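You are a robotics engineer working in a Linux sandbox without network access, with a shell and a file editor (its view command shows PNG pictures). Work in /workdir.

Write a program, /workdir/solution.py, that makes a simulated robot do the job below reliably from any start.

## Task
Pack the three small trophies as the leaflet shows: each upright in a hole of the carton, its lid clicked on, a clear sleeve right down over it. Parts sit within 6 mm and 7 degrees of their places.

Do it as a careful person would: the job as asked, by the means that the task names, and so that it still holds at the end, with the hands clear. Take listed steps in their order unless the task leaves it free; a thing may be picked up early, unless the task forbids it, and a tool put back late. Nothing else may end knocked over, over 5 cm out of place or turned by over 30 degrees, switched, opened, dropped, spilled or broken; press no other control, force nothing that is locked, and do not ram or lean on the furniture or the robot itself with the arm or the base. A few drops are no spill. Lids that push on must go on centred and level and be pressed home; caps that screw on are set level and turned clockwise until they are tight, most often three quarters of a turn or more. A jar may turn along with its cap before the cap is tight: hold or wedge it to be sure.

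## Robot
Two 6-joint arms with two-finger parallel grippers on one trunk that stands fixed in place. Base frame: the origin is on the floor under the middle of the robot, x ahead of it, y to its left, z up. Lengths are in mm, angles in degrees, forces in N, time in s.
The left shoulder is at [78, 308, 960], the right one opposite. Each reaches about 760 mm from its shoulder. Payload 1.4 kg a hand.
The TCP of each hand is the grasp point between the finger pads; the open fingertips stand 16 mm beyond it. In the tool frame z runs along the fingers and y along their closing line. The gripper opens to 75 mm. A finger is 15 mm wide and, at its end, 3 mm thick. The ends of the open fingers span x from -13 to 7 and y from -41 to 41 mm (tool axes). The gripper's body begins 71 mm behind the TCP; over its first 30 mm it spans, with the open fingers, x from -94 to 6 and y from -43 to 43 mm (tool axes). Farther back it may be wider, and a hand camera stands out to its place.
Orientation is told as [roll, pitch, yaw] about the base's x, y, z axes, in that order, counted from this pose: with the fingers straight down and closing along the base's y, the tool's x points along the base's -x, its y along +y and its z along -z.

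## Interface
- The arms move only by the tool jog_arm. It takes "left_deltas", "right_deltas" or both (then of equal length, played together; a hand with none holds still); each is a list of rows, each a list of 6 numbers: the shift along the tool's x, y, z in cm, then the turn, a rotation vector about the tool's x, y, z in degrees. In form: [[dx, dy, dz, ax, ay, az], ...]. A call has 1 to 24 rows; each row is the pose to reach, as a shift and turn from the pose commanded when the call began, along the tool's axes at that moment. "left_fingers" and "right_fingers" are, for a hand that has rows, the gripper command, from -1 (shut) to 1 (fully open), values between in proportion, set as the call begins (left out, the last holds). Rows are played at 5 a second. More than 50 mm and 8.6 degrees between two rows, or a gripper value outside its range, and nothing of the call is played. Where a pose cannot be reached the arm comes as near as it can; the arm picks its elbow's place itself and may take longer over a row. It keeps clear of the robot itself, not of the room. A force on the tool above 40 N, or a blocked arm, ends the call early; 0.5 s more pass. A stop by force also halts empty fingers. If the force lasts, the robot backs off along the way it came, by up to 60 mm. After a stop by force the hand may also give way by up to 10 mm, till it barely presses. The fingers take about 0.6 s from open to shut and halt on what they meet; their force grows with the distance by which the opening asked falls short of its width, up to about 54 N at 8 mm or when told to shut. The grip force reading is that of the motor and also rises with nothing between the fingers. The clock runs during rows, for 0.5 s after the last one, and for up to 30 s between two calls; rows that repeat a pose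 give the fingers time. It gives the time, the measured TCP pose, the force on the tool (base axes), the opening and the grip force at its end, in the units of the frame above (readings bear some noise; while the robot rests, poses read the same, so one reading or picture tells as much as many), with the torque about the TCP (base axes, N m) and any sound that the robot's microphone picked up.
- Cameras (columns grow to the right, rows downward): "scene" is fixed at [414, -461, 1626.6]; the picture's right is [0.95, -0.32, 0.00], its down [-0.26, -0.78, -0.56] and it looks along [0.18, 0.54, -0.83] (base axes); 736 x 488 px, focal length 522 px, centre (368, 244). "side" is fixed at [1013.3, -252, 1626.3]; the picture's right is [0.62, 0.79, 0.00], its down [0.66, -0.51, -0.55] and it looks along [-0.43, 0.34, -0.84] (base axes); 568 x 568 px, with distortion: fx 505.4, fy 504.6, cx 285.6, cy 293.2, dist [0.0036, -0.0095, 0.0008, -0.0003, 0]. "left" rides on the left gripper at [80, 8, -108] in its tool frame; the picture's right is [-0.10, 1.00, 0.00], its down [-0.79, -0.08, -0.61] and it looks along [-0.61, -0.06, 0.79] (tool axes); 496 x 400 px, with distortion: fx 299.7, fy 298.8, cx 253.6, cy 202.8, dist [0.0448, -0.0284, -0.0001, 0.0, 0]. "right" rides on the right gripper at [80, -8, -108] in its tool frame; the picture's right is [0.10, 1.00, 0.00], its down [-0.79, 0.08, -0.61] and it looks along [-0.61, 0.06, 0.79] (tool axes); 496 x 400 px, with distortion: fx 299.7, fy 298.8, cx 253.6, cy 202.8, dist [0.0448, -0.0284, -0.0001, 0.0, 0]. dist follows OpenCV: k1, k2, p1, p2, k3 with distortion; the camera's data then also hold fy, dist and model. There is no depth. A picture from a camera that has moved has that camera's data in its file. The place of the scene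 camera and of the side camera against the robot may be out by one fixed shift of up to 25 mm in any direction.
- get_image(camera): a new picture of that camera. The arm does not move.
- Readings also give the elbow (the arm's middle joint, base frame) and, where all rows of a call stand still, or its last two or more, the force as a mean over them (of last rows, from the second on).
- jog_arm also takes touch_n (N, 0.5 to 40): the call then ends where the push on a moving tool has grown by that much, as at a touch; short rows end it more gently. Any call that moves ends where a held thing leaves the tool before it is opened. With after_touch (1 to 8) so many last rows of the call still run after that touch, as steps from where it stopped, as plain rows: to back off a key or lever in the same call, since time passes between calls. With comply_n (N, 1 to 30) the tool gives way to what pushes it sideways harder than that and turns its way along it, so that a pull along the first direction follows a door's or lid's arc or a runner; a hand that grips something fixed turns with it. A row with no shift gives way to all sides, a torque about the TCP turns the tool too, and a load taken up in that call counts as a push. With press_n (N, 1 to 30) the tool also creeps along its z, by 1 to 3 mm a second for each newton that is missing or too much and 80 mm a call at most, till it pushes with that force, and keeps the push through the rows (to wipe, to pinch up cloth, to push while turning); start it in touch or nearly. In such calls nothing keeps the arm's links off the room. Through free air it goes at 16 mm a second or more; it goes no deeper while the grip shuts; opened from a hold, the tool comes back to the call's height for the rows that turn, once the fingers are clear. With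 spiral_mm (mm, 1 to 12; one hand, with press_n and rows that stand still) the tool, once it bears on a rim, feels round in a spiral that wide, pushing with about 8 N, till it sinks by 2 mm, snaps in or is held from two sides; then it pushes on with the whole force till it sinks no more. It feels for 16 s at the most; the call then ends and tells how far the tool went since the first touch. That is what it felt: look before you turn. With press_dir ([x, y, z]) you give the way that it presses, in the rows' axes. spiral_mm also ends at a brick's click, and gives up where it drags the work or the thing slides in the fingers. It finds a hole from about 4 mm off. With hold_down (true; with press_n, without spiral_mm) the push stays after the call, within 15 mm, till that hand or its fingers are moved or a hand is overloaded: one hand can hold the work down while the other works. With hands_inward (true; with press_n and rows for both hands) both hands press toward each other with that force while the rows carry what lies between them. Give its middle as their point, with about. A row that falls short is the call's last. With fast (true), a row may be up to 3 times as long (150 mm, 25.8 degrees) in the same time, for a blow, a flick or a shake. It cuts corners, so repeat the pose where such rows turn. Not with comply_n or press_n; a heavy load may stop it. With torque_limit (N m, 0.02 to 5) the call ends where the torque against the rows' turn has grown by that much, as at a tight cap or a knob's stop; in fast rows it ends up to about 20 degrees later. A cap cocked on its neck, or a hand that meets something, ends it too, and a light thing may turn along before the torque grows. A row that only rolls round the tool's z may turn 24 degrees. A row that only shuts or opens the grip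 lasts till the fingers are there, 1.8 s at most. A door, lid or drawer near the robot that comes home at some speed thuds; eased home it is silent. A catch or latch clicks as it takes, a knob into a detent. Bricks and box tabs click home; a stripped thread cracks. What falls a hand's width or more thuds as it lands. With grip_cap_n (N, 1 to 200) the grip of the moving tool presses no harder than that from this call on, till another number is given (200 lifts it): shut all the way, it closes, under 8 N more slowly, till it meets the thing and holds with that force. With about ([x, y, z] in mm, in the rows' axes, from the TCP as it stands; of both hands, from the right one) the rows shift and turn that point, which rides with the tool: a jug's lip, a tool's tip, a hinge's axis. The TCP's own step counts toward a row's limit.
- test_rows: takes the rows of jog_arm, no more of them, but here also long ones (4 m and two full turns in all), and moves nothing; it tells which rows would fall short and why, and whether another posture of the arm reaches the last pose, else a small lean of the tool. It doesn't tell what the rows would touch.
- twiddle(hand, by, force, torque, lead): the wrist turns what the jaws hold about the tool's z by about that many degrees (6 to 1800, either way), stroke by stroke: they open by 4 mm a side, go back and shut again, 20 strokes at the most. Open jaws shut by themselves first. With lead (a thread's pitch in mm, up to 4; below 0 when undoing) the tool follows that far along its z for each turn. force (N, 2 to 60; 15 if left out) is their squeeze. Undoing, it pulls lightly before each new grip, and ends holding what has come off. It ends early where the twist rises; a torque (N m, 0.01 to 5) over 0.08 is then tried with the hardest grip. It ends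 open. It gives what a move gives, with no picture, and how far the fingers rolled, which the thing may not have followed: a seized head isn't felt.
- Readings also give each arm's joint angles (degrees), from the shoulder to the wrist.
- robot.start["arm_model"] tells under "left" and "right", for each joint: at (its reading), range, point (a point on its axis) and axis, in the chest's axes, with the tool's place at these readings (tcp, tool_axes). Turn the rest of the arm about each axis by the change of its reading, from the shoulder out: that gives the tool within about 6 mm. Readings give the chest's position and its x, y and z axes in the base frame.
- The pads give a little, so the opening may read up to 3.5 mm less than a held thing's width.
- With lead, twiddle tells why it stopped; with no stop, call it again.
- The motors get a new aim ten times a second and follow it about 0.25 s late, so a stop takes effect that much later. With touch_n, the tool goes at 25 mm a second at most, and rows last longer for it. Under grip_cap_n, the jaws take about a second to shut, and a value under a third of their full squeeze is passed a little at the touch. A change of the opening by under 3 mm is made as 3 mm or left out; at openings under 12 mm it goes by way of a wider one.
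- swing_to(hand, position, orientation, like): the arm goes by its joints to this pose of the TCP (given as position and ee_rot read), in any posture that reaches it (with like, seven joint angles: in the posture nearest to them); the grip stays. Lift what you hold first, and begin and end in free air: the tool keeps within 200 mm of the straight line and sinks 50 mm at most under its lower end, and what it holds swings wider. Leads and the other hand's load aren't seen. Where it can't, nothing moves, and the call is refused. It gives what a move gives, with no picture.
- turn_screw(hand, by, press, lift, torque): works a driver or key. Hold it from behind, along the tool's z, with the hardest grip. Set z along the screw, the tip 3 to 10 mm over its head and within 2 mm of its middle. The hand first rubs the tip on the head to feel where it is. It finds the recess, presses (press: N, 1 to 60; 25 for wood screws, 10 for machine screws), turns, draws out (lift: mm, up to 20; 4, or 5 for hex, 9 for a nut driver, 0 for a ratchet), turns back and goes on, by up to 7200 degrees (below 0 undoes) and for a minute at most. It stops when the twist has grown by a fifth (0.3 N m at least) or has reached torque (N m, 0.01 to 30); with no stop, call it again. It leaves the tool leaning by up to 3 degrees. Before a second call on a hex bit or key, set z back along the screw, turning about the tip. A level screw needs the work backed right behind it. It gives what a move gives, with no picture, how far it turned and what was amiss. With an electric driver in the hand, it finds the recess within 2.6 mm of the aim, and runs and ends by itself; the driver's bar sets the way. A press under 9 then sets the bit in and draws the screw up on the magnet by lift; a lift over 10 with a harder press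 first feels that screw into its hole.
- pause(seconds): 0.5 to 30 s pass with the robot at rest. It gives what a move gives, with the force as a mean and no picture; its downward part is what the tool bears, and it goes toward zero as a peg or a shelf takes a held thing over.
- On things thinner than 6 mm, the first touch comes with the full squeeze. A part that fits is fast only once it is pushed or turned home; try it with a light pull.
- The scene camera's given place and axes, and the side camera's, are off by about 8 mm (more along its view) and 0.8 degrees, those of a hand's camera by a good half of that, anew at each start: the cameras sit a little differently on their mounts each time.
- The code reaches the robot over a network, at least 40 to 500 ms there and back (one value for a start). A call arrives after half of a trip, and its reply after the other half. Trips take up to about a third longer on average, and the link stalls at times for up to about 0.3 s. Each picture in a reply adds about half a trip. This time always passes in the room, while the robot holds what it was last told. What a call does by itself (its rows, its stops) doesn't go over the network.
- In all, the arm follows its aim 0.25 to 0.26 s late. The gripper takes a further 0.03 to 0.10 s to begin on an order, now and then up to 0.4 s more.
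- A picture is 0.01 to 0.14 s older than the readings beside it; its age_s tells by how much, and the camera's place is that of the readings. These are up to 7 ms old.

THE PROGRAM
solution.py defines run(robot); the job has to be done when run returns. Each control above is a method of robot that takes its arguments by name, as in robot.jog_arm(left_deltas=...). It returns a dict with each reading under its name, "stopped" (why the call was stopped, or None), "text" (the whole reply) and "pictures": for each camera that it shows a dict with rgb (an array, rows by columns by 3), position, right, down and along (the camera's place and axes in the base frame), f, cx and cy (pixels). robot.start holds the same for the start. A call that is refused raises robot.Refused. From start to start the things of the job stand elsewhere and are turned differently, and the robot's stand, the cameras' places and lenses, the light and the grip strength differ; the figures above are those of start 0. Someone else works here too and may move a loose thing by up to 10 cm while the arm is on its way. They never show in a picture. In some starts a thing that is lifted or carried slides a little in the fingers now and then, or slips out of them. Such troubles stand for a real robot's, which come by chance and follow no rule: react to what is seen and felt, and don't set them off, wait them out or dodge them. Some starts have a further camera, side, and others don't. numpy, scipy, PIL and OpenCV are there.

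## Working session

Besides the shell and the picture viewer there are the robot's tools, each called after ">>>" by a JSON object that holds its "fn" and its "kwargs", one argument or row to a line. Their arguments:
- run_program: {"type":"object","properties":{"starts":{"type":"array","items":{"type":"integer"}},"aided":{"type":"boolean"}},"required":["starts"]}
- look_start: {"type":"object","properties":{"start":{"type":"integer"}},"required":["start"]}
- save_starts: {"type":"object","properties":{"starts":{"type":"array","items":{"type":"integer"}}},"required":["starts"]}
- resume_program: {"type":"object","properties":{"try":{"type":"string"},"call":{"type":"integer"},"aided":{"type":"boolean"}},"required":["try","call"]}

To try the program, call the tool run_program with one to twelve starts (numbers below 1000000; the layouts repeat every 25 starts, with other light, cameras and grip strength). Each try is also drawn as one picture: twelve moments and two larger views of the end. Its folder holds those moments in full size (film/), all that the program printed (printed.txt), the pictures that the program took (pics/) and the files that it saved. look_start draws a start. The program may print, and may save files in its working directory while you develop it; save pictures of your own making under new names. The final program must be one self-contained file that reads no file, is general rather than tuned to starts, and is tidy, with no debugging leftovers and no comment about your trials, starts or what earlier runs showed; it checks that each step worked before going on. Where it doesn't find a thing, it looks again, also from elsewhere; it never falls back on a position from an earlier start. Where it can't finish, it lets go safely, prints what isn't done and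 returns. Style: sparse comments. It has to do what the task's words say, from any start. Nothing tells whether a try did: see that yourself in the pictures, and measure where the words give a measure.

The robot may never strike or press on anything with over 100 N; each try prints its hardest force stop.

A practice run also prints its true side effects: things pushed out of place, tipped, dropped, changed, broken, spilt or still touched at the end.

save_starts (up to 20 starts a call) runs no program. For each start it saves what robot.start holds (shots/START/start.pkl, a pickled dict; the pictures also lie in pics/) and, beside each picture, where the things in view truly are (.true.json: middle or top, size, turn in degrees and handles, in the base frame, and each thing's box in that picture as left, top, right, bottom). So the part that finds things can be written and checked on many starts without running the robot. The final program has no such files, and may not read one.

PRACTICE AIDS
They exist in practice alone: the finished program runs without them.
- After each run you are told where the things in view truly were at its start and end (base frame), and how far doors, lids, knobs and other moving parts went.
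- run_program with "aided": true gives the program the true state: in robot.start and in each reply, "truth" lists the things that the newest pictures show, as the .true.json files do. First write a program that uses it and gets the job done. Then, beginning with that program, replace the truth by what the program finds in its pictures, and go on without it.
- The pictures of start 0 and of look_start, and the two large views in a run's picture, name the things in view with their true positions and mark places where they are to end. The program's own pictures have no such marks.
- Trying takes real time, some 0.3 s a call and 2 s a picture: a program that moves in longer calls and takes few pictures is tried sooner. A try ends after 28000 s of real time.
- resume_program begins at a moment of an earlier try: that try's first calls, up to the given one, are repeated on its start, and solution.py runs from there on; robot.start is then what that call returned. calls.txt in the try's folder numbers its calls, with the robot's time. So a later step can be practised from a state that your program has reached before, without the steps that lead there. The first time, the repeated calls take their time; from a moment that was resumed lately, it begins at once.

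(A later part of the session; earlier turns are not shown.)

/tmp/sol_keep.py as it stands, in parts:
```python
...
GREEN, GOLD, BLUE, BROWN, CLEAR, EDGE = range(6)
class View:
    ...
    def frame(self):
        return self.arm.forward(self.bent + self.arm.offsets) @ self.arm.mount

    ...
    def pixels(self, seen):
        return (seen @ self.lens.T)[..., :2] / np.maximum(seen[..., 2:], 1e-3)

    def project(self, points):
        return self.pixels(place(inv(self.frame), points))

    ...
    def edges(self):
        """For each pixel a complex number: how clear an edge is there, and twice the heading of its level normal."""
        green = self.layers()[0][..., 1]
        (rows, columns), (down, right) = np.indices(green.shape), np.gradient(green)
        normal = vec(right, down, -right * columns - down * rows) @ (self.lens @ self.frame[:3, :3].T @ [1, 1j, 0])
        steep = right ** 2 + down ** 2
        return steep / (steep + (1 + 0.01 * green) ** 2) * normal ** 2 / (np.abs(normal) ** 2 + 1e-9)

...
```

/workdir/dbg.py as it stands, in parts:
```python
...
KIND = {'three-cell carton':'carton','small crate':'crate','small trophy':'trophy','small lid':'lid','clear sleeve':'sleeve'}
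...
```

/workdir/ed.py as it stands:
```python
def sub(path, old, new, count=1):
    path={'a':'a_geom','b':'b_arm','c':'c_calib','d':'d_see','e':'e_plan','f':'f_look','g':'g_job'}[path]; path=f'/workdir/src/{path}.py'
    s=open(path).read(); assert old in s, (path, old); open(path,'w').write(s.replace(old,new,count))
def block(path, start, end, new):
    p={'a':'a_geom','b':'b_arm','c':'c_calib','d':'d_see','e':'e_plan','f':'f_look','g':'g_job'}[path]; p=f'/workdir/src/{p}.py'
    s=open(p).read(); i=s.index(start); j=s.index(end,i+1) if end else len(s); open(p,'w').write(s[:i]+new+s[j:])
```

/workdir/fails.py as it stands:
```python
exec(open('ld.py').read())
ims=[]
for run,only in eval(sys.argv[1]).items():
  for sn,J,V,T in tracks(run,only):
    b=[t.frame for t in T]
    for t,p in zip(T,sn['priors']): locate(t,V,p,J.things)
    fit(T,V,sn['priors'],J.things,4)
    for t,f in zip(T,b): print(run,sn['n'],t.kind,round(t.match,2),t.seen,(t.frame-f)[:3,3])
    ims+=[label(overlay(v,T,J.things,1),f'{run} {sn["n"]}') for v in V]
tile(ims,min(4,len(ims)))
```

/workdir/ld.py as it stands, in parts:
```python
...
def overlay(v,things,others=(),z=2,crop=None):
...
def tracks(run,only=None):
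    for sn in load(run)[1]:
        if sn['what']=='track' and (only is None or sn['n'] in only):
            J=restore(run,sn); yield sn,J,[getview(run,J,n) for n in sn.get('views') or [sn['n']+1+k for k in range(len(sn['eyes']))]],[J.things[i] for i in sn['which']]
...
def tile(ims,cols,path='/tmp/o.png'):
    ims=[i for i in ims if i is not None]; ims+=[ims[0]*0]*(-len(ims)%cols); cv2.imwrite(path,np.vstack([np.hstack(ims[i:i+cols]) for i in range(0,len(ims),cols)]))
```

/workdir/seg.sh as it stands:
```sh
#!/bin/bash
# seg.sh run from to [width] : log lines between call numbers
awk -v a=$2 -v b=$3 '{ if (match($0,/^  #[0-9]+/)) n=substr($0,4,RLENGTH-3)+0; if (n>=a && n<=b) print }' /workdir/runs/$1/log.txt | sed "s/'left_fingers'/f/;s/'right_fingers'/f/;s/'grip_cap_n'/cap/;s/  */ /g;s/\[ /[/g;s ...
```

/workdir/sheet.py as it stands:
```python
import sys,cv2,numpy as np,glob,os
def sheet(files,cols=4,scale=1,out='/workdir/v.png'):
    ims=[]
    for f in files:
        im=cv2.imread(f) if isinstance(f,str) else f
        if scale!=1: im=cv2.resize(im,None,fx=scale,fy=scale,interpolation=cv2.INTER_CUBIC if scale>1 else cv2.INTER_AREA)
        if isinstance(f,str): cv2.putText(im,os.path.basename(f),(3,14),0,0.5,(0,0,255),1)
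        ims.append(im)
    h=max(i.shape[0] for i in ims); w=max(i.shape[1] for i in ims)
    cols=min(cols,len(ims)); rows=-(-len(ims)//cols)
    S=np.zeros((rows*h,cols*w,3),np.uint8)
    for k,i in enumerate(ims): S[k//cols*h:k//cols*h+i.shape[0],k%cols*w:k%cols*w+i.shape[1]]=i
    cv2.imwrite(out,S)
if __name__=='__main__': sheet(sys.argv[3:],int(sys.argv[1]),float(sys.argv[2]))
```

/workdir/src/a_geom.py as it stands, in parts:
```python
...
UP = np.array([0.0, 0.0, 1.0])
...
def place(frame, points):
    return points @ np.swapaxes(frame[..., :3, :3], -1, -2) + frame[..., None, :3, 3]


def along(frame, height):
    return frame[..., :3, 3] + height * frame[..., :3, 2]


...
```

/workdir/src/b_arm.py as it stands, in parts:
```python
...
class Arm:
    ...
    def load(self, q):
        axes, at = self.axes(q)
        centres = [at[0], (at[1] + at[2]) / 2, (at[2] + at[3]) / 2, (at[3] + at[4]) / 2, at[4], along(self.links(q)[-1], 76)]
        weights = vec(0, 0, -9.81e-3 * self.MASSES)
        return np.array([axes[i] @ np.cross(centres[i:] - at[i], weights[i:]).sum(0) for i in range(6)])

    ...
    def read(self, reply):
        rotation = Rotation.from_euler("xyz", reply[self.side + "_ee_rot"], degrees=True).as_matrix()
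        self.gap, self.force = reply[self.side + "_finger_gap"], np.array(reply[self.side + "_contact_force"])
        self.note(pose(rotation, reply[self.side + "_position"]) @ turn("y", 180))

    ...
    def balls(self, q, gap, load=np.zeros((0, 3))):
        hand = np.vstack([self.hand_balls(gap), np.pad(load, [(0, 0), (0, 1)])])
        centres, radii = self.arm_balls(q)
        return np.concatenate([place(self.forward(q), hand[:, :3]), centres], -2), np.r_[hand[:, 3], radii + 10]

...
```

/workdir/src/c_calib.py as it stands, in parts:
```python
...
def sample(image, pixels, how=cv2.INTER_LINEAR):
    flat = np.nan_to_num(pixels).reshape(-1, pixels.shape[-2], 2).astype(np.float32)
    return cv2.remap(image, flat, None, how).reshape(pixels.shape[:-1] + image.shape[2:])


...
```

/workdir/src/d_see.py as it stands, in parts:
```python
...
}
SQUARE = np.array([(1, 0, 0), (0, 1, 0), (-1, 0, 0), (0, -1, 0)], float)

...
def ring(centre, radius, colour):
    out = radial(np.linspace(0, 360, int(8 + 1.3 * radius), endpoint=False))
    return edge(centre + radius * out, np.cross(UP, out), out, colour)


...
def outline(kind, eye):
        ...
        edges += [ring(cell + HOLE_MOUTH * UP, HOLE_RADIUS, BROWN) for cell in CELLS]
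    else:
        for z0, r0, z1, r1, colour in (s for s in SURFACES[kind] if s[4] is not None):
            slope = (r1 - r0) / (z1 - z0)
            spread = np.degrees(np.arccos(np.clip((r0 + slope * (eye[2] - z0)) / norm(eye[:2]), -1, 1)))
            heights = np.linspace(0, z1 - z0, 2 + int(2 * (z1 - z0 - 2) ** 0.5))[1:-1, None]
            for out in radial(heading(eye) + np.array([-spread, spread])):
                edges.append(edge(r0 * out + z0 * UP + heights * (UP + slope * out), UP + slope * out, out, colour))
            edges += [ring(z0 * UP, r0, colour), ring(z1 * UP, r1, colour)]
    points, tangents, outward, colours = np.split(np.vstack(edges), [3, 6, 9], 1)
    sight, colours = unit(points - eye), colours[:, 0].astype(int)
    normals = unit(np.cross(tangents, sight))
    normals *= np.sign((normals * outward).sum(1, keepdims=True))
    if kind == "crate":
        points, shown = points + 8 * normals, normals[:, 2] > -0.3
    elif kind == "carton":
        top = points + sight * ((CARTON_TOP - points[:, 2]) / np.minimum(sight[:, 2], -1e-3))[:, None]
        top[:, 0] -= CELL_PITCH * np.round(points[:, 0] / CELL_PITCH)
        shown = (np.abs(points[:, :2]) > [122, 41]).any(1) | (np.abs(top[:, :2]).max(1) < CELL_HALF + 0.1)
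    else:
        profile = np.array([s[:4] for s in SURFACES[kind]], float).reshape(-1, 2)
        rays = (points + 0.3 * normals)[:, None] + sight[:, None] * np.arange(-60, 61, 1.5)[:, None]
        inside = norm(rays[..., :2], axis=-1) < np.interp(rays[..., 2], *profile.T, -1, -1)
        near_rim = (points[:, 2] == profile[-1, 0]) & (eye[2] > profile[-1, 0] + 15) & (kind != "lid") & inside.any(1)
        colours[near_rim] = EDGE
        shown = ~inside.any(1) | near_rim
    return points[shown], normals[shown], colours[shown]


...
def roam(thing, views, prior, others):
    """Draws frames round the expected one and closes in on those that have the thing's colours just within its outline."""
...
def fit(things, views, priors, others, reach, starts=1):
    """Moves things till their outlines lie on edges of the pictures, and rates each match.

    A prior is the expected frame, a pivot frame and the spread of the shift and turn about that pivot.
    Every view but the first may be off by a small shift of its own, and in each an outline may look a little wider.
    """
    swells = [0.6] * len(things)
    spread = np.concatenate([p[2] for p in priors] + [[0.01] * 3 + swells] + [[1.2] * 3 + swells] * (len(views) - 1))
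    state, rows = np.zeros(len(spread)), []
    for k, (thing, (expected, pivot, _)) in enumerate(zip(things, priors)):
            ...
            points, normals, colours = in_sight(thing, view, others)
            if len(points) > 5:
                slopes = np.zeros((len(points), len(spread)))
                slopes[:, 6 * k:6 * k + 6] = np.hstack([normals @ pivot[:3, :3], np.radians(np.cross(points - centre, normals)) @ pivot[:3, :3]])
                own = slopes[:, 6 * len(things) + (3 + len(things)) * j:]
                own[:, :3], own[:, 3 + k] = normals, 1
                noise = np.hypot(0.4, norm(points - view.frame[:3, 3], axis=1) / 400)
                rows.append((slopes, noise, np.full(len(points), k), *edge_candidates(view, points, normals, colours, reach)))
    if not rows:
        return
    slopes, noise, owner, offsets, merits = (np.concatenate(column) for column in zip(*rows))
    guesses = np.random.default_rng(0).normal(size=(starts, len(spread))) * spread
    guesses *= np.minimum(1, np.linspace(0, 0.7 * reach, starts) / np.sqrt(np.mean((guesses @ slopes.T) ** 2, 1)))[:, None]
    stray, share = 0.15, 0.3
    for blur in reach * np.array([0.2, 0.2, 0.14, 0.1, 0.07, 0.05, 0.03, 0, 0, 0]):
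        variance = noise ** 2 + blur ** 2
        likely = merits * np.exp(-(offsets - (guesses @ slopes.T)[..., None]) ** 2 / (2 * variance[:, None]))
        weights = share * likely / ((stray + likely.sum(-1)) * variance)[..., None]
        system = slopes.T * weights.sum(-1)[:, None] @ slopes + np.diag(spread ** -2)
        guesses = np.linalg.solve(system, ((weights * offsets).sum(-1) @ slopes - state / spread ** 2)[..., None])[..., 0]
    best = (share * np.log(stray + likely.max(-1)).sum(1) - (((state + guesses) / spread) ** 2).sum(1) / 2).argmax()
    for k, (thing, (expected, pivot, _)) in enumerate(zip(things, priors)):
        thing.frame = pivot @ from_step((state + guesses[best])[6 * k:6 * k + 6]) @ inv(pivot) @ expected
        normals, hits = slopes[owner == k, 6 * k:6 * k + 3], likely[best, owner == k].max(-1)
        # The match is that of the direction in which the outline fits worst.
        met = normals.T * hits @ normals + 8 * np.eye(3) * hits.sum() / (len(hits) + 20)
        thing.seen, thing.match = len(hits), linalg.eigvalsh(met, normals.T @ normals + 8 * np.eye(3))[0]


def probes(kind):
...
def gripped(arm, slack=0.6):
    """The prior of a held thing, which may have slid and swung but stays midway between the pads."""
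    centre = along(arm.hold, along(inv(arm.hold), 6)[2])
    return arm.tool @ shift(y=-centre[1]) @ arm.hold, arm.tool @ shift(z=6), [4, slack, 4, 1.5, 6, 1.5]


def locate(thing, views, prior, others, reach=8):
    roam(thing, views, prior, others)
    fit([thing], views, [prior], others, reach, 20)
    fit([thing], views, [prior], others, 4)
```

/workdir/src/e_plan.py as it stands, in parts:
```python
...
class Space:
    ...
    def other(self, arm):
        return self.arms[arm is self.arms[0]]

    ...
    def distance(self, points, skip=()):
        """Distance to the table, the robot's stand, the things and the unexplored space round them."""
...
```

View /tmp/o.png

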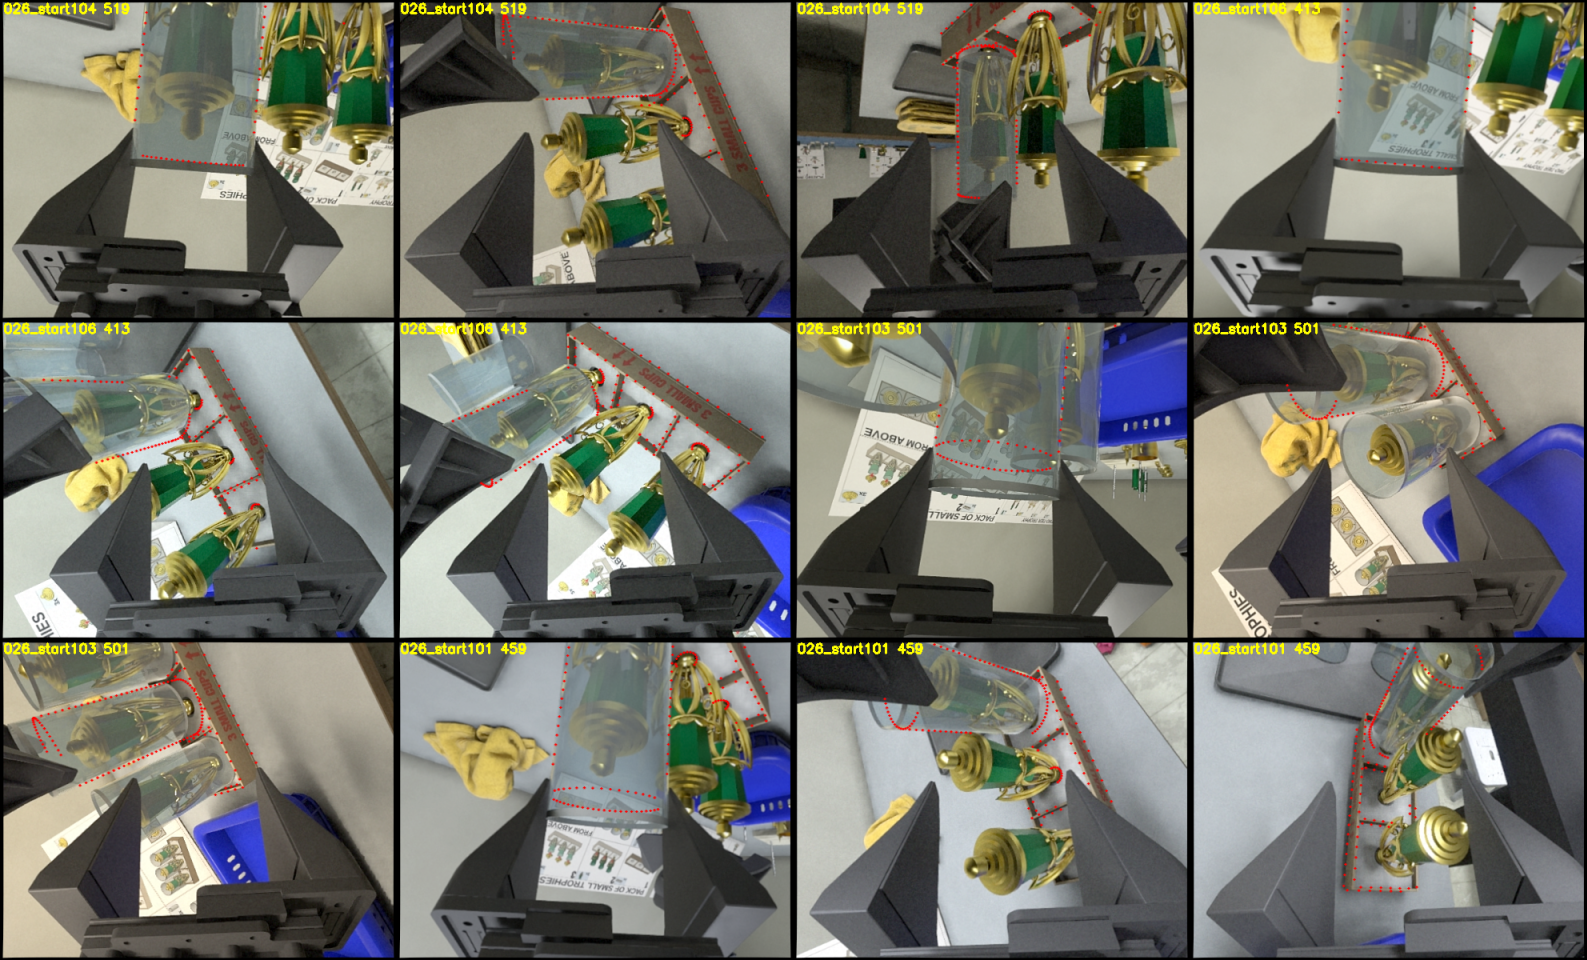

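```bash
cd /workdir && cat > /tmp/e1.py <<'E'
from ed import *
sub('c','''    flat = np.nan_to_num(pixels)''','''    if pixels.size == 0:
        return np.zeros(pixels.shape[:-1] + image.shape[2:])
    flat = np.nan_to_num(pixels)''')
sub('d','''    if not rows:
        return
''','''    if not rows:
        return -np.inf
''')
sub('d','''    best = (share * np.log(stray + likely.max(-1)).sum(1) - (((state + guesses) / spread) ** 2).sum(1) / 2).argmax()
''','''    scores = share * np.log1p(likely.max(-1) / stray).sum(1) - (((state + guesses) / spread) ** 2).sum(1) / 2
    best = scores.argmax()
''')
sub('d','''normals.T @ normals + 8 * np.eye(3))[0]
''','''normals.T @ normals + 8 * np.eye(3))[0]
    return scores[best]
''')
sub('d','on edges of the pictures, and rates each match.','on edges of the pictures, rates each match and returns a score for the whole.')
block('d','def locate(',None,'''def locate(thing, views, prior, others, reach=8):
    """Fits a thing from where it is expected and from where its colours lead, and keeps the better."""
    results = []
    for favour in (3, 0):
        thing.frame = prior[0]
        if not favour:
            roam(thing, views, prior, others)
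        fit([thing], views, [prior], others, reach, 20)
        results.append((fit([thing], views, [prior], others, 4) + favour, thing.frame, thing.match, thing.seen))
    _, thing.frame, thing.match, thing.seen = max(results, key=lambda result: result[0])


''')
E
PYTHONPATH=. python3 /tmp/e1.py; cat > reg.py <<'E'
# reg.py runs... : re-run all logged tracks, compare with truth
exec(open('ld.py').read())
from multiprocessing import Pool
def tru(v,t):
    c=[np.array(u['centre']) for u in v.truth or [] if KIND.get(u['name'])==t.kind]
    m=along(t.frame,{'carton':19,'lid':19,'sleeve':80,'trophy':75}[t.kind])
    return min(c,key=lambda c:norm(c-m))-m if c else np.full(3,np.nan)
def one(run):
    out=[]
    for sn,J,V,T in tracks(run):
        b=[t.frame for t in T]; held=[a for a in J.arms if a.held is T[0]]; P=sn['priors']
        for t,p in zip(T,P): locate(t,V,p,J.things)
        fit(T,V,P,J.things,4)
        E=[np.nanmedian([e for e in (tru(v,t) for v in V) if not norm(e)>40] or [np.full(3,np.nan)],0) for t in T]
        out.append(dict(run=run,n=sn['n'],mode='pick' if len(V)==1 else 'over' if len(T)==1 else 'set' if held else 'check',kinds=[t.kind for t in T],m=[t.match for t in T],seen=[t.seen for t in T],e=[t.evidence for t in T],E=E,moved=[(t.frame-f)[:3,3] for t,f in zip(T,b)]))
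    return out
if __name__=='__main__':
    import warnings; warnings.simplefilter('ignore')
    if os.environ.get('X'): exec(os.environ['X'])
    runs=[os.path.basename(p) for a in sys.argv[1:] for p in sorted(glob.glob(f'runs/{a}*'))]
    R=sum(Pool(2).map(one,runs,1),[]); pickle.dump(R,open('/tmp/reg.pkl','wb'))
    for key in sorted({(r['kinds'][0],r['mode']) for r in R}):
        S=[r for r in R if (r['kinds'][0],r['mode'])==key]
        s=f'{key} {len(S)} m {np.percentile([r["m"][0] for r in S],[0,10,50])} e {np.percentile([r["e"][0] for r in S],[0,10,50])}'
        if key[1] in('set','check'): s+=f' base e {np.percentile([min(r["e"][1:]) for r in S],[0,10,50])}'
        if key[0]=='sleeve' and key[1]!='pick':
            D=np.array([r['E'][0]-r['E'][1] for r in S]); s+=f' err xy {np.nanpercentile(norm(D[:,:2],axis=1),[50,90,100])} z {np.nanpercentile(D[:,2],[0,10,50,90,100])}'
        print(s)
    print('low:',' '.join(f'{r["run"][9:]}#{r["n"]}:{r["mode"]}:{r["kinds"][int(np.argmin(r["e"]))][:2]}{min(r["e"]):.1f}' for r in R if min(r['e'])<1.3))
E
export OMP_NUM_THREADS=1 OPENBLAS_NUM_THREADS=1; time python3 reg.py 026; ./seg.sh 026_start101 425 459 | grep -v "# settle 1 \[.*\] -> " | grep -v '^ #[0-9]* l'
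```

```text
('lid', 'check') 21 m [0.41 0.45 0.49] e [4.09 4.73 5.39] base e [2.31 2.93 3.33]
('lid', 'pick') 22 m [0.1  0.46 0.5 ] e [-0.58  2.78  3.25]
('lid', 'set') 47 m [0.36 0.39 0.53] e [2.43 2.86 4.51] base e [2.9  3.93 4.61]
('sleeve', 'check') 17 m [0.31 0.39 0.47] e [2.37 3.66 4.79] base e [2.46 2.91 3.9 ] err xy [1.12 2.01 2.9 ] z [-0.38 -0.05  0.87  1.98  2.71]
('sleeve', 'pick') 21 m [0.3  0.33 0.38] e [1.34 1.64 2.11]
('sleeve', 'set') 96 m [0.16 0.38 0.5 ] e [0.16 3.16 4.45] base e [2.37 3.11 4.14] err xy [ 1.38  2.85 13.82] z [-1.56  0.19  1.45  4.6  12.52]
('trophy', 'check') 21 m [0.44 0.49 0.6 ] e [3.28 3.98 5.25] base e [1.08 4.91 6.53]
('trophy', 'over') 20 m [0.2  0.28 0.44] e [0.37 1.05 2.54]
('trophy', 'pick') 32 m [0.24 0.28 0.37] e [0.65 1.03 1.92]
('trophy', 'set') 46 m [0.21 0.48 0.58] e [0.56 3.73 4.8 ] base e [1.04 3.61 5.42]
low: 100#151:over:tr0.4 100#211:check:ca1.1 101#101:over:tr0.6 101#135:set:tr0.6 101#479:set:sl0.2 104#52:pick:tr1.0 104#79:pick:tr0.9 104#155:pick:tr0.7 104#247:over:tr1.1 104#396:pick:li-0.6 106#53:pick:tr1.0 107#91:pick:tr1.1 107#93:pick:tr0.9
 #425 r 1 p [391.6 -89.0 920.5] F [-5.7 -3.1 -1.2] gap 72.2 14.0 
 #426 r 1 p [391.6 -88.4 918.6] F [1.4 1.2 -0.8] gap 72.2 14.6 
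 #427 r 1 p [393.1 -88.2 917.0] F [1.5 1.2 0.9] gap 72.2 14.2 
 #428 r 1 p [393.3 -88.7 914.9] F [-4.9 -0.8 -0.3] gap 72.2 14.8 
 #429 r 1 p [393.4 -87.0 914.6] F [0.3 -0.8 2.1] gap 72.2 14.7 
 #430 r 1 p [394.3 -86.9 914.3] F [-1.7 -1.5 2.4] gap 72.2 14.2 
 #431 r 1 p [399.2 -85.8 912.5] F [-6.0 -2.7 1.6] gap 72.2 14.4 
 creep (18 3) False [10.4 4.8 7.7] #431
 #432 r 4 p [393.2 -87.6 922.2] F [0.9 0.0 -1.9] gap 72.2 13.8 
 track#436 sleeve [408.7 -75.5 772.3] ax[-0.07 -0.04 1. ] m0.23 n213 e1.2 moved [7.5 6.4 -3.6] 3.8deg
 track#436 carton [397.3 -0.9 733.9] ax[-0.02 0. 1. ] m0.53 n150 e3.7 moved [-1.3 -0.5 0.2] 0.2deg
 #437 r 3 p [393.9 -86.8 927.9] F [-6.5 -3.6 -3.1] gap 72.2 13.5 
 #438 r 1 p [391.0 -87.5 927.7] F [-0.3 -0.4 -1.2] gap 72.2 14.3 
 track#442 sleeve [402.7 -79. 775.9] ax[-0.04 -0.01 1. ] m0.26 n218 e1.7 moved [5. 3. -0.7] 1.8deg
 track#442 carton [391.3 -5.8 734. ] ax[-0.01 0. 1. ] m0.52 n159 e3.8 moved [-6.1 -4.9 0.1] 0.2deg
 #443 r 2 p [382.5 -92.8 928.4] F [1.9 1.6 0.0] gap 72.2 14.6 
 #444 r 1 p [381.6 -93.3 930.1] F [1.3 1.2 -1.9] gap 72.2 14.3 
 #445 r 1 p [380.3 -93.6 930.2] F [0.1 -0.2 2.0] gap 72.2 14.1 
 # settle 2 [2.2 0.9 -1.4] -> [-0.7 -0.3 0.3]
 track#449 sleeve [381.1 -84.6 778.9] ax[0.03 -0.01 1. ] m0.25 n217 e1.4 moved [-6.7 2.5 1.1] 2.7deg
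 track#449 carton [381. -13.4 734. ] ax[-0.01 0. 1. ] m0.51 n175 e3.9 moved [-10.2 -7.6 0. ] 0.1deg
 #450 r 3 p [367.1 -95.9 928.6] F [2.4 1.3 0.1] gap 72.2 13.8 
 #451 r 1 p [364.3 -100.0 928.7] F [2.0 1.6 0.0] gap 72.2 13.9 
 #452 r 1 p [365.5 -103.9 928.6] F [-0.7 0.7 -0.1] gap 72.2 14.0 
 #453 r 1 p [365.2 -103.1 927.0] F [-5.0 -3.9 -1.3] gap 72.2 14.5 
 #454 r 1 p [365.3 -101.9 927.2] F [-5.1 -2.1 -2.7] gap 72.2 14.0 
 #455 r 1 p [364.9 -100.0 927.3] F [0.4 0.5 -0.5] gap 72.2 13.9 
 # settle 5 [3.9 5.6 0.5] -> [-0.5 0.8 -0.9]
 track#459 sleeve [371.9 -93.3 776.3] ax[-0.01 0. 1. ] m0.18 n201 e0.4 moved [0. 0. 0.] 0.0deg
 track#459 carton [381. -13.4 734. ] ax[-0.01 0. 1. ] m0.56 n178 e4.5 moved [0. 0. 0.] 0.0deg
real	1m2.854s
user	1m56.804s
sys	0m1.564s
```

```bash
cd /workdir && cat runs/026_*/log.txt | grep creep | sed 's/  */ /g;s/\[ /[/' | sort | awk '{k=$2 $3 $4; s[k]=s[k] " " $5 "," $6 "," $7} END {for (k in s) print k, s[k]}'; python3 - <<'E'
import pickle,numpy as np
np.set_printoptions(precision=1,suppress=True)
R=pickle.load(open('/tmp/reg.pkl','rb'))
for r in R:
    if r['kinds'][0]=='sleeve' and r['mode']=='set':
        d=r['E'][0]-r['E'][1]
        if np.hypot(*d[:2])>2.8 or abs(d[2]-1)>3: print(r['run'][9:],r['n'],d,r['moved'][0],round(r['m'][0],2))
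E
```

```text
(98,80)False  [1.5,1.4,101.9]
(18,3)True  [-0.1,-0.7,2. [-0.1,0.2,3. [-0.1,0.2,3.5] [-0.3,-0.6,4.5] [-0.5,-0.7,1.3] [-0.5,-0.7,2.8] [-0.6,-0.7,3.6] [-0.7,-0.1,2.2] [-1.,-2.,2.2] [-1.5,-0.9,0.3] [-1.7,-0.8,0.8] [-1.8,-1.7,-1.3] [0.,0.1,1.3] [0.3,0.1,3.2] [0.4,-0.7,3.3] [0.4,0.1,2.5] [0.9,-0.6,2.8]
(10,1)True  [0.6,-0.3,0.1] [1.,1.4,-0.3] [1.4,0.3,-0.3] [1.6,0.2,0.3] [1.7,-1.8,0.4] [1.7,1.3,-0.1] [1.8,1.3,-0.2] [1.9,1.9,-0.4] [1.9,2.9,0. [2.,0.6,0.5] [2.1,0.5,-0.1] [2.1,1.9,-0.6] [2.4,0.4,-0.7] [2.6,1.3,0.1] [3.2,-0.5,0.1] [3.4,0.6,-1. [4.1,2.,-0.9] [4.5,1.2,-0.4] [5.1,2.4,-0.4] [5.8,1.2,-0.2] [6.2,-0.7,-0.
(18,3)False  [10.4,4.8,7.7]
(29,14)True  [-0.1,-0.1,14.4] [-0.1,0.6,15.3] [-0.5,-0.3,15.5] [-0.5,-0.3,15.5] [-0.6,0.,12.5] [-0.6,0.5,13.2] [-0.7,0.3,12.8] [-0.8,0.,12.9] [-0.9,0.2,13.1] [-1.,-0.3,12. [-1.2,0.4,11.2] [0.,-0.2,13.5] [0.,0.2,13.1] [0.1,0.1,13. [0.3,0.3,14.6] [0.4,-0.9,12.5] [0.5,-0.3,14.1] [0.5,-0.6,11.7] [0.6,0.5,14.6] [0.7,-1.,14.7] [0.9,0.3,13.1]
(29,14)False  [0.8,-1.2,31.
(98,80)True  [-0.1,-0.7,80.1] [-0.2,-0.5,77.9] [-0.2,0.3,80.1] [-0.3,-0.6,79.1] [-0.3,-0.6,79.6] [-0.4,-0.5,78.4] [-0.5,-1.4,78.9] [-1.2,-0.3,77.4] [-1.2,-0.8,78.2] [-1.5,0.,78.7] [-1.6,0.1,80. [-1.8,-0.2,77.4] [-1.9,-0.1,76.7] [-2.,-0.6,77.7] [0.1,-0.3,79.4] [0.1,0.3,79.9] [0.5,0.5,77.7] [0.7,-0.6,79.6] [0.8,0.3,81. [1.,0.6,79.8] [1.1,1.3,79.9]
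100 510 [-2.   1.3  4.3] [0.6 1.1 0.2] 0.47
100 517 [-1.7  0.8  4.1] [ 3.3 -2.1  5.4] 0.51
100 525 [-1.   0.   4.3] [-1.5  1.2  0.6] 0.48
101 436 [-3.1 -2.   2.1] [-7.9 -4.9  0.1] 0.24
101 442 [-11.2  -8.1   8.3] [ 4.9  2.9 -0.7] 0.27
101 449 [ -6.8 -10.1   7.2] [-6.7  2.7  1.1] 0.25
101 459 [ -7.8 -10.1   6.4] [1.4 1.5 0.3] 0.27
101 479 [-2.8 -4.9  4.9] [ 0.4 -9.9  3.5] 0.16
102 370 [-2.8  0.7  1.6] [ 0.4  0.4 -0.4] 0.44
103 501 [ 0.2  0.1 12.5] [ 0.9 -0.9  0.5] 0.24
104 501 [-2.   2.   3.2] [ 0.2  0.9 -0.1] 0.44
104 510 [-4.3  3.4  7.3] [ 2.4 -2.3  0.8] 0.41
104 525 [-3.8  2.9  7.7] [ 3.7 -4.1  1. ] 0.41
106 385 [-2.6  0.   4.9] [ 4.8 -1.1  1. ] 0.43
106 397 [-1.8 -0.3  5.4] [ 3.5 -0.7 -3.6] 0.42
106 403 [-1.7  0.3  7.9] [ 9.8 -6.2 -0.2] 0.27
106 413 [-3.2  0.3  3.9] [20.4 -7.8  7.5] 0.41
107 427 [ 3.  -0.5  1.3] [-1.7 -2.3 -0.4] 0.5
```

```bash
cd /workdir && cat > t3.py <<'E'
exec(open('ld.py').read())
ims=[]
for run,n in (('026_start104',501),('026_start103',501),('026_start106',385)):
  for sn,J,V,T in tracks(run,[n]):
    s=T[0]
    for v,z in zip([V[0],V[1],V[2],V[2]],(160,0,0,160)):
        c=v.project(along(s.frame,z)[None])[0]; k=380/(95*300/norm(along(s.frame,z)-v.frame[:3,3]))
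        M=np.array([[k,0,190-k*c[0]],[0,k,190-k*c[1]]]); im=cv2.warpAffine((255*(v.rgb[...,::-1]/255.)**.75).astype(np.uint8),M,(380,380),flags=cv2.INTER_CUBIC)
        for a in v.project(place(s.frame,ring(z*UP,34.6,0)[::3,:3])): cv2.circle(im,tuple((M@[*a,1]).round().astype(int)),1,(0,0,255),-1)
        ims.append(im)
tile(ims,4)
E
python3 t3.py
```

```text
(no output)
```

View /tmp/o.png

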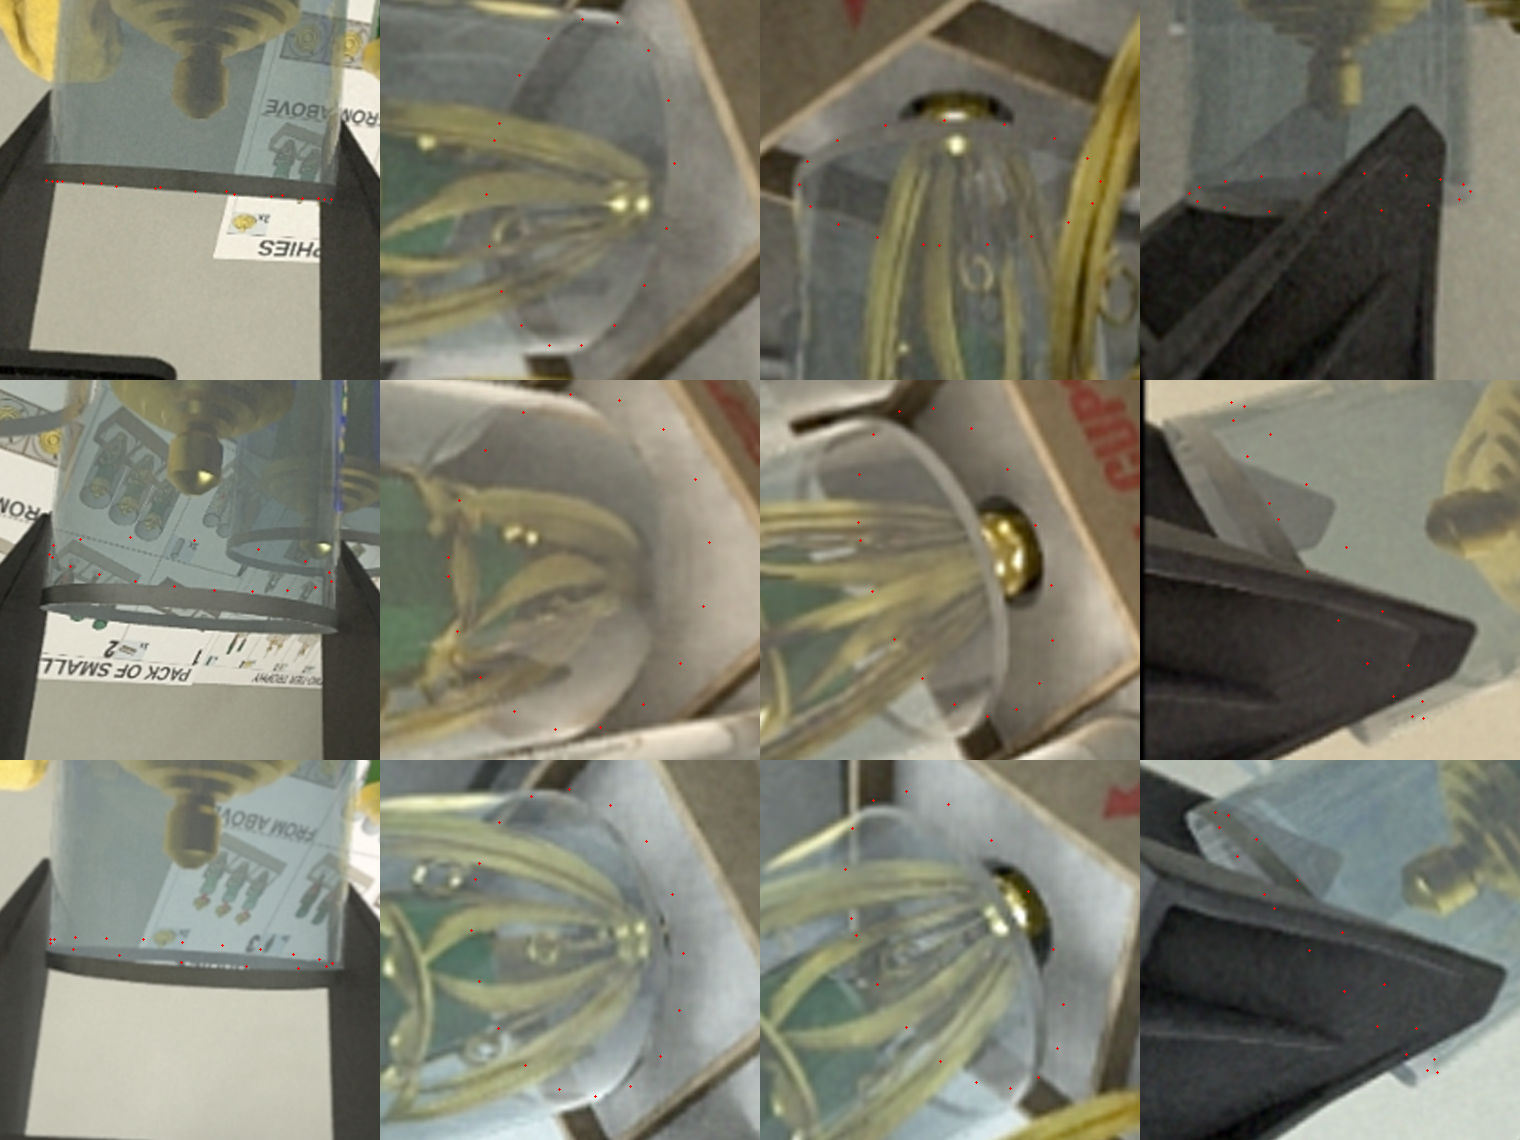

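```bash
cd /workdir && cat > /tmp/e1.py <<'E'
from ed import *
sub('d','''            edges += [ring(z0 * UP, r0, colour), ring(z1 * UP, r1, colour)]
''','''            edges += [ring(z0 * UP, r0, colour), ring(z1 * UP, r1, colour)]
            if kind == "sleeve" and norm(eye - z1 * UP) < NEAR:
                edges[-1:] = [band[band[:, 6:9] @ eye > r1] for band in (ring(z * UP, r1, EDGE) for z in (z1, z1 - SLEEVE_BAND))]
''')
sub('d','''        shown = ~inside.any(1) | near_rim
''','''        shown = ~inside.any(1) | (colours == EDGE)
''')
sub('d','SQUARE = np','NEAR, SLEEVE_BAND = 230, 4.0\nTIGHT, FAVOUR = 0.3, 3\nSQUARE = np')
block('d','def locate(',None,'''def locate(thing, views, prior, others, reach=8):
    """Fits a thing as if it had hardly moved and from where its colours lead, and keeps the better."""
    results, (expected, pivot, spread) = [], prior
    for favour, assumed in ((FAVOUR, (expected, pivot, TIGHT * np.array(spread))), (0, prior)):
        thing.frame = expected
        if not favour:
            roam(thing, views, prior, others)
        fit([thing], views, [assumed], others, reach, 20)
        results.append((fit([thing], views, [assumed], others, 4) + favour, thing.frame, thing.match, thing.seen))
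    _, thing.frame, thing.match, thing.seen = max(results, key=lambda result: result[0])


''')
s=open('reg.py').read()
s=s.replace("    out=[]\n    for sn,J,V,T in tracks(run):\n","    out=[]; mine=None; K=os.environ.get('K')\n    for sn,J,V,T in tracks(run,[s['n'] for s in load(run)[1] if s['what']=='track' and K in (None,s['things'][s['which'][0]][0])]):\n")
s=s.replace("P=sn['priors']\n","P=list(sn['priors'])\n        if held and len(T)>1:\n            if mine is not None: held[0].hold=mine\n            P[0]=gripped(held[0]); b[0]=T[0].frame=P[0][0]\n")
s=s.replace("        E=[np.nanmedian","        mine=inv(held[0].tool)@T[0].frame if held and len(T)>1 else None\n        E=[np.nanmedian")
s+='''    if os.environ.get('V'):
      for r in R:
        if r['kinds'][0]=='sleeve' and r['mode']=='set':
            d=r['E'][0]-r['E'][1]
            if np.hypot(*d[:2])>2.8 or abs(d[2]-1)>2.5: print(r['run'][9:],r['n'],d.round(1),r['moved'][0].round(1),round(r['m'][0],2),end='; ')
'''
open('reg.py','w').write(s)
E
PYTHONPATH=. python3 /tmp/e1.py; export OMP_NUM_THREADS=1 OPENBLAS_NUM_THREADS=1; for x in "NEAR=0" "NEAR=230" "FAVOUR=8"; do echo $x; V=1 X=$x K=sleeve python3 reg.py 026; echo; done
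```

```text
NEAR=0
('sleeve', 'check') 17 m [0.31 0.38 0.46] e [2.39 3.61 4.66] base e [2.53 3.12 3.98] err xy [1.24 1.86 2.91] z [-0.34 -0.16  1.    1.88  2.27]
('sleeve', 'pick') 21 m [0.29 0.33 0.39] e [1.29 1.62 2.11]
('sleeve', 'set') 96 m [0.35 0.4  0.5 ] e [2.33 3.35 4.49] base e [2.35 3.23 4.19] err xy [1.16 2.2  2.93] z [-1.47 -0.07  1.04  2.33  3.91]
low: 107#364:pick:sl1.3
102 370 [-2.8  0.7  1.6] [ 0.5  0.4 -0.3] 0.43; 104 501 [-2.1  2.   3.2] [ 0.3  1.  -0.2] 0.43; 106 470 [-0.2  0.9  3.9] [ 4.1 -1.  -2.8] 0.43; 106 480 [-0.7  0.9  3.9] [-1.3  0.9 -0.6] 0.44; 107 427 [ 2.9 -0.4  1.4] [-1.7 -2.4 -0.4] 0.5; 
NEAR=230
('sleeve', 'check') 17 m [0.3  0.4  0.46] e [2.25 3.67 4.56] base e [2.49 3.15 3.95] err xy [1.09 1.97 2.17] z [-0.26  0.15  0.9   1.86  2.24]
('sleeve', 'pick') 21 m [0.31 0.32 0.37] e [1.3  1.44 1.89]
('sleeve', 'set') 96 m [0.35 0.4  0.5 ] e [2.33 3.36 4.61] base e [2.39 3.19 4.16] err xy [1.28 2.38 3.16] z [-1.36 -0.11  1.    1.95  2.89]
low: 106#339:pick:sl1.3
100 360 [ 2.  -2.  -1.3] [-4.5 -2.3  2.7] 0.63; 104 484 [-2.7  1.6  1.5] [ 2.1 -1.4  0.4] 0.48; 107 427 [ 2.9 -0.4  1.3] [-1.6 -2.4 -0.4] 0.47; 
FAVOUR=8
('sleeve', 'check') 17 m [0.3  0.37 0.45] e [2.25 3.27 4.51] base e [2.52 3.15 3.95] err xy [0.97 1.91 2.17] z [-0.26  0.15  0.76  1.92  2.24]
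('sleeve', 'pick') 21 m [0.29 0.31 0.35] e [1.25 1.34 1.8 ]
('sleeve', 'set') 96 m [0.35 0.4  0.5 ] e [2.34 3.38 4.59] base e [2.07 3.11 4.14] err xy [1.28 2.38 3.16] z [-1.5  -0.12  0.98  1.94  2.89]
low: 101#638:pick:sl1.3 106#339:pick:sl1.3
100 360 [ 2.1 -2.  -1.5] [-4.4 -2.9  2.7] 0.54; 104 484 [-2.7  1.6  1.5] [ 2.1 -1.4  0.4] 0.48; 107 427 [ 2.9 -0.4  1.3] [-1.6 -2.3 -0.3] 0.48; 
```

```bash
cd /workdir && cat > /tmp/e1.py <<'E'
from ed import *
block('d','            if kind == "sleeve" and norm(eye','    points, tangents, outward, colours = np.split','')
sub('d','NEAR, SLEEVE_BAND = 230, 4.0\nTIGHT, FAVOUR = 0.3, 3\n','')
sub('d','(FAVOUR, (expected, pivot, TIGHT *','(4, (expected, pivot, 0.3 *')
sub('d','| (colours == EDGE)\n','| near_rim\n')
E
PYTHONPATH=. python3 /tmp/e1.py; cat >> ld.py <<'E'
_tile=tile
def tile(ims,cols,path='/tmp/o.png'):
    _tile(ims,cols,path); im=cv2.imread(path); k=min(1,1600/im.shape[1]); cv2.imwrite(path,cv2.resize(im,None,fx=k,fy=k,interpolation=cv2.INTER_AREA))
E
python3 fails.py "{'026_start100':[151],'026_start101':[101,135],'026_start104':[52,155,396],'026_start107':[91,93]}"
```

```text
026_start100 151 trophy 0.25 92 [-0.1   1.83 -0.38]
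026_start101 101 trophy 0.24 87 [-0.09  2.2  -3.93]
026_start101 135 trophy 0.22 151 [ 2.47 -0.92 -0.46]
026_start101 135 carton 0.27 304 [-2.47 -0.72  0.15]
026_start104 52 trophy 0.28 73 [-2.14  0.58  0.29]
026_start104 155 trophy 0.24 71 [-1.82  2.52 -0.18]
026_start104 396 lid 0.09 87 [0.97 2.9  0.09]
026_start107 91 trophy 0.23 79 [ 0.12 -1.06 -0.25]
026_start107 93 trophy 0.24 73 [ 0.71  0.51 -1.12]
```

View /tmp/o.png

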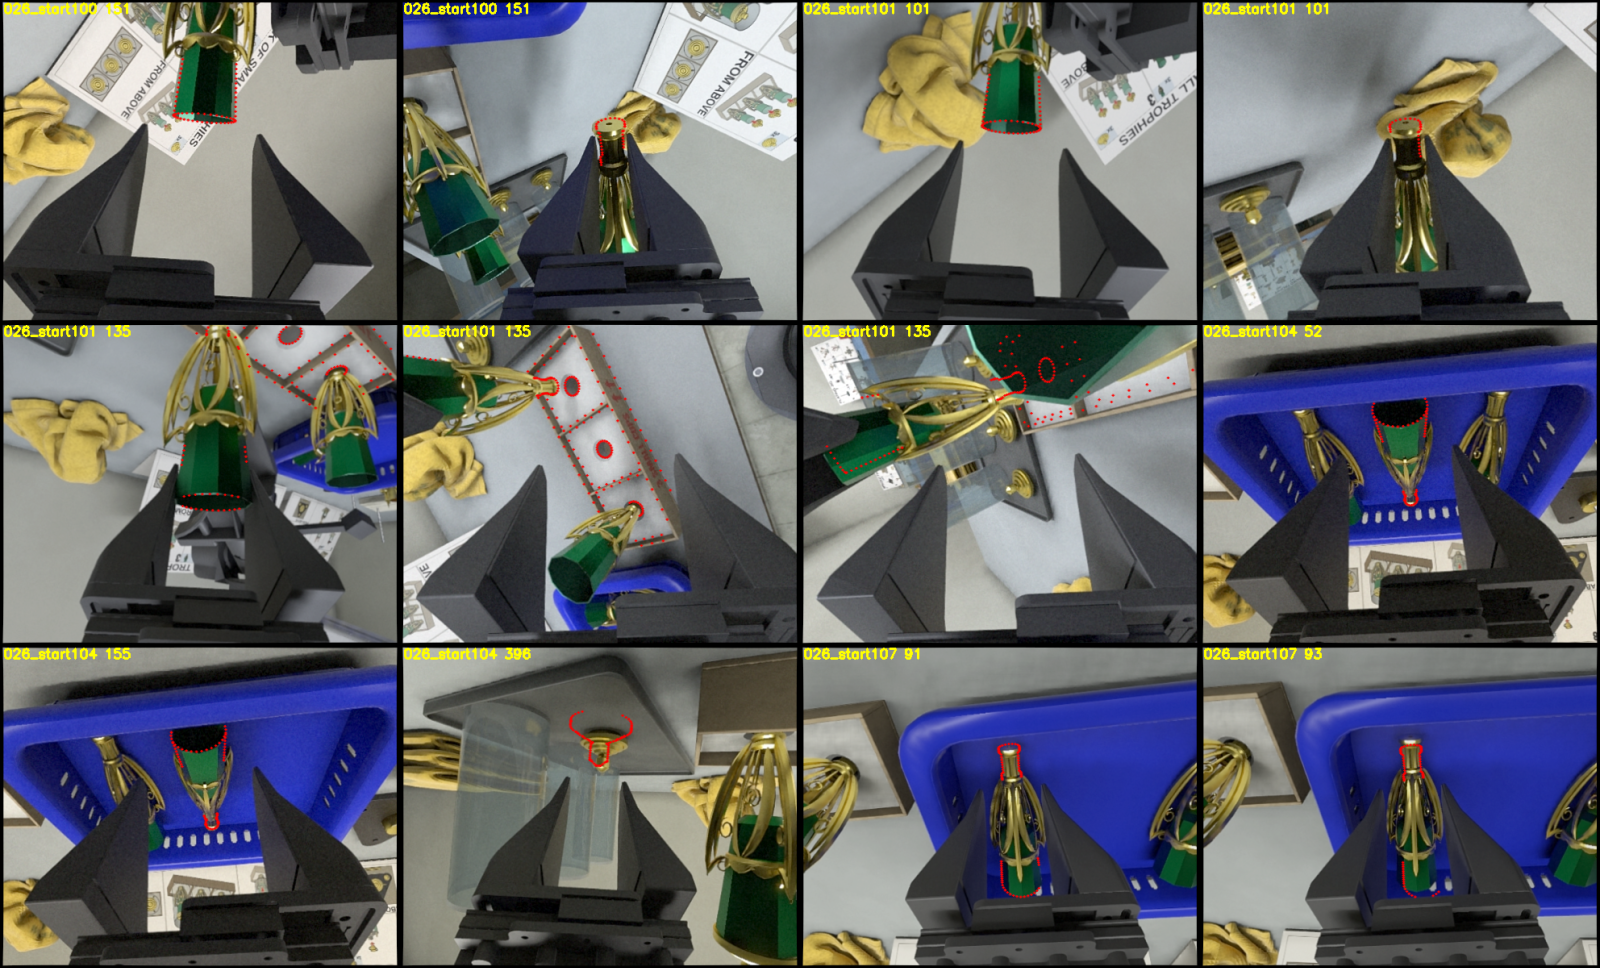

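```bash
cd /workdir && ./seg.sh 026_start101 127 137; python3 - <<'E'
exec(open('ld.py').read())
run='026_start101'; log,S=load(run)
for sn,J,V,T in tracks(run,[135]):
    for v in V:
        q=v.bent+v.arm.offsets; p,r=v.arm.balls(q,v.gap); d=J.distance(p,[T[0]])-r; o=v.other[0].distance(p,*v.other[1:])-r
        print(v.i,q,log[v.i]['pictures'][v.arm.side].get('age_s'),d.min(),p[d.argmin()],o.min(),v.frame[:3,3],v.arm.limits[:,0],v.arm.limits[:,1],v.bent)
    print([(t.kind,t.frame[:3,3]) for t in J.things if t.kind in('trophy','crate')])
    a=J.arms[0]; print(a.motor-a.aim)
print([(t['name'],t['centre']) for t in log[135]['truth'] if 'troph' in t['name'] or 'carton' in t['name']])
E
```

```text
 #127 l 2 {f: 0.03} p [593.0 126.1 860.4] F [2.8 -1.3 -1.2] gap 38.6 0.0 
 #128 l 6 p [576.2 149.7 900.3] F [2.7 -0.8 0.5] gap 38.6 0.0 
 #129 l 14 p [368.8 364.6 1115.8] F [2.5 0.0 2.8] gap 38.6 0.0 
== advance trophy #129
== set_in right cell 2 q [31.48 14.3 117.36 13.25 89.99 0.32]
 #130 r 18 p [400.0 -86.1 923.4] F [7.4 4.5 1.1] gap 42.6 21.2 
 #131 l 13 {f: 1.0} p [305.8 10.3 911.4] F [-0.9 1.2 1.1] gap 74.6 0.0 
 #133 l 15 {f: 1.0} p [452.0 -11.1 868.7] F [11.9 -3.2 -1.1] gap 74.6 0.0 
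 track#135 trophy [399.8 -83.1 787.4] ax[-0. 0. 1.] m0.20 n156 e0.5 moved [0. 0. 0.] 0.0deg
 track#135 carton [400.1 -0.7 734. ] ax[-0.01 -0. 1. ] m0.28 n304 e1.0 moved [0. 0. 0.] 0.0deg
 #136 r 2 p [400.1 -87.2 927.2] F [3.3 1.1 0.4] gap 42.6 21.2 
Trying again: the trophy is not where it was.
== survey () {'widely': False}
 #137 l 14 p [372.4 365.7 1113.5] F [1.9 -0.8 2.0] gap 74.6 0.1 
135 [ 31.44  10.22 109.82  25.31  90.     0.28] 0.028 54.180614883568566 [ 166.   -223.73 1246.08] 48.818337737414545 [ 292.59 -161.66  967.69] [-148.  -88.    2.  -88.    2. -118.] [173. 118. 175.  88. 178. 118.] [ 31.28  10.94 109.81  28.02  88.75   2.  ]
132 [ 37.84   0.31 134.96  15.07  78.62 102.3 ] 0.028 53.066811867860444 [355.57  48.83 931.56] 68.59341434586217 [ 242.81    7.23 1000.05] [-148.  -88.    2.  -88.    2. -118.] [173. 118. 175.  88. 178. 118.] [ 37.69   0.51 134.78  11.46  77.65 100.81]
134 [22.69 70.33 38.07 74.57 33.67 -4.1 ] 0.039 25.4712811640592 [420.2  122.82 920.37] 49.293921108426545 [424.1  103.97 913.95] [-148.  -88.    2.  -88.    2. -118.] [173. 118. 175.  88. 178. 118.] [22.54 70.52 37.9  70.96 32.7  -5.59]
[('crate', array([467.72, 299.77, 734.69])), ('trophy', array([399.78, -83.08, 787.37])), ('trophy', array([397.32,  78.35, 737.47])), ('trophy', array([402.94, 220.78, 749.65]))]
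[-0.16 -0.94  1.11 -0.49  0.31  0.1 ]
[('three-cell carton', [396.0, 0.0, 754.0]), ('small trophy', [396.0, -81.0, 863.0]), ('small trophy', [396.0, 85.0, 813.0]), ('small trophy', [468.0, 219.0, 764.0])]
```

```bash
cd /workdir && python3 - <<'E'
exec(open('ld.py').read())
run='026_start101'; log,S=load(run)
for sn,J,V,T in tracks(run,[135]):
    v=V[2]; tile([overlay(v,[t for t in J.things if t.kind!='crate'],[],2)],1)
    print(v.frame, v.arm.mount_error, v.arm.load(v.bent), log[133]['text'][:300])
E
```

```text
[[  0.34   0.9    0.26 424.1 ]
 [  0.45   0.09  -0.89 103.97]
 [ -0.83   0.42  -0.38 913.95]
 [  0.     0.     0.     1.  ]] [-2.09 -1.29  6.7   0.35 -0.24 -0.46] [ 0.1  13.09  5.12  0.04  0.44 -0.  ] clock: 306.2
left_position: [452.0, -11.1, 868.7]
left_ee_rot: [-57.4, -6.6, -25.4]
left_contact_force: [11.9, -3.2, -1.1]
left_wrist_torque: [0.15, 0.0, -0.01]
left_finger_gap: 74.6
left_finger_force: 0.0
left_joint angles: [22.4, 69.5, 0.0, 37.9, 70.6, 32.3, -5.5]
left_elbow: [307.2, 198.0, 1052.1
```

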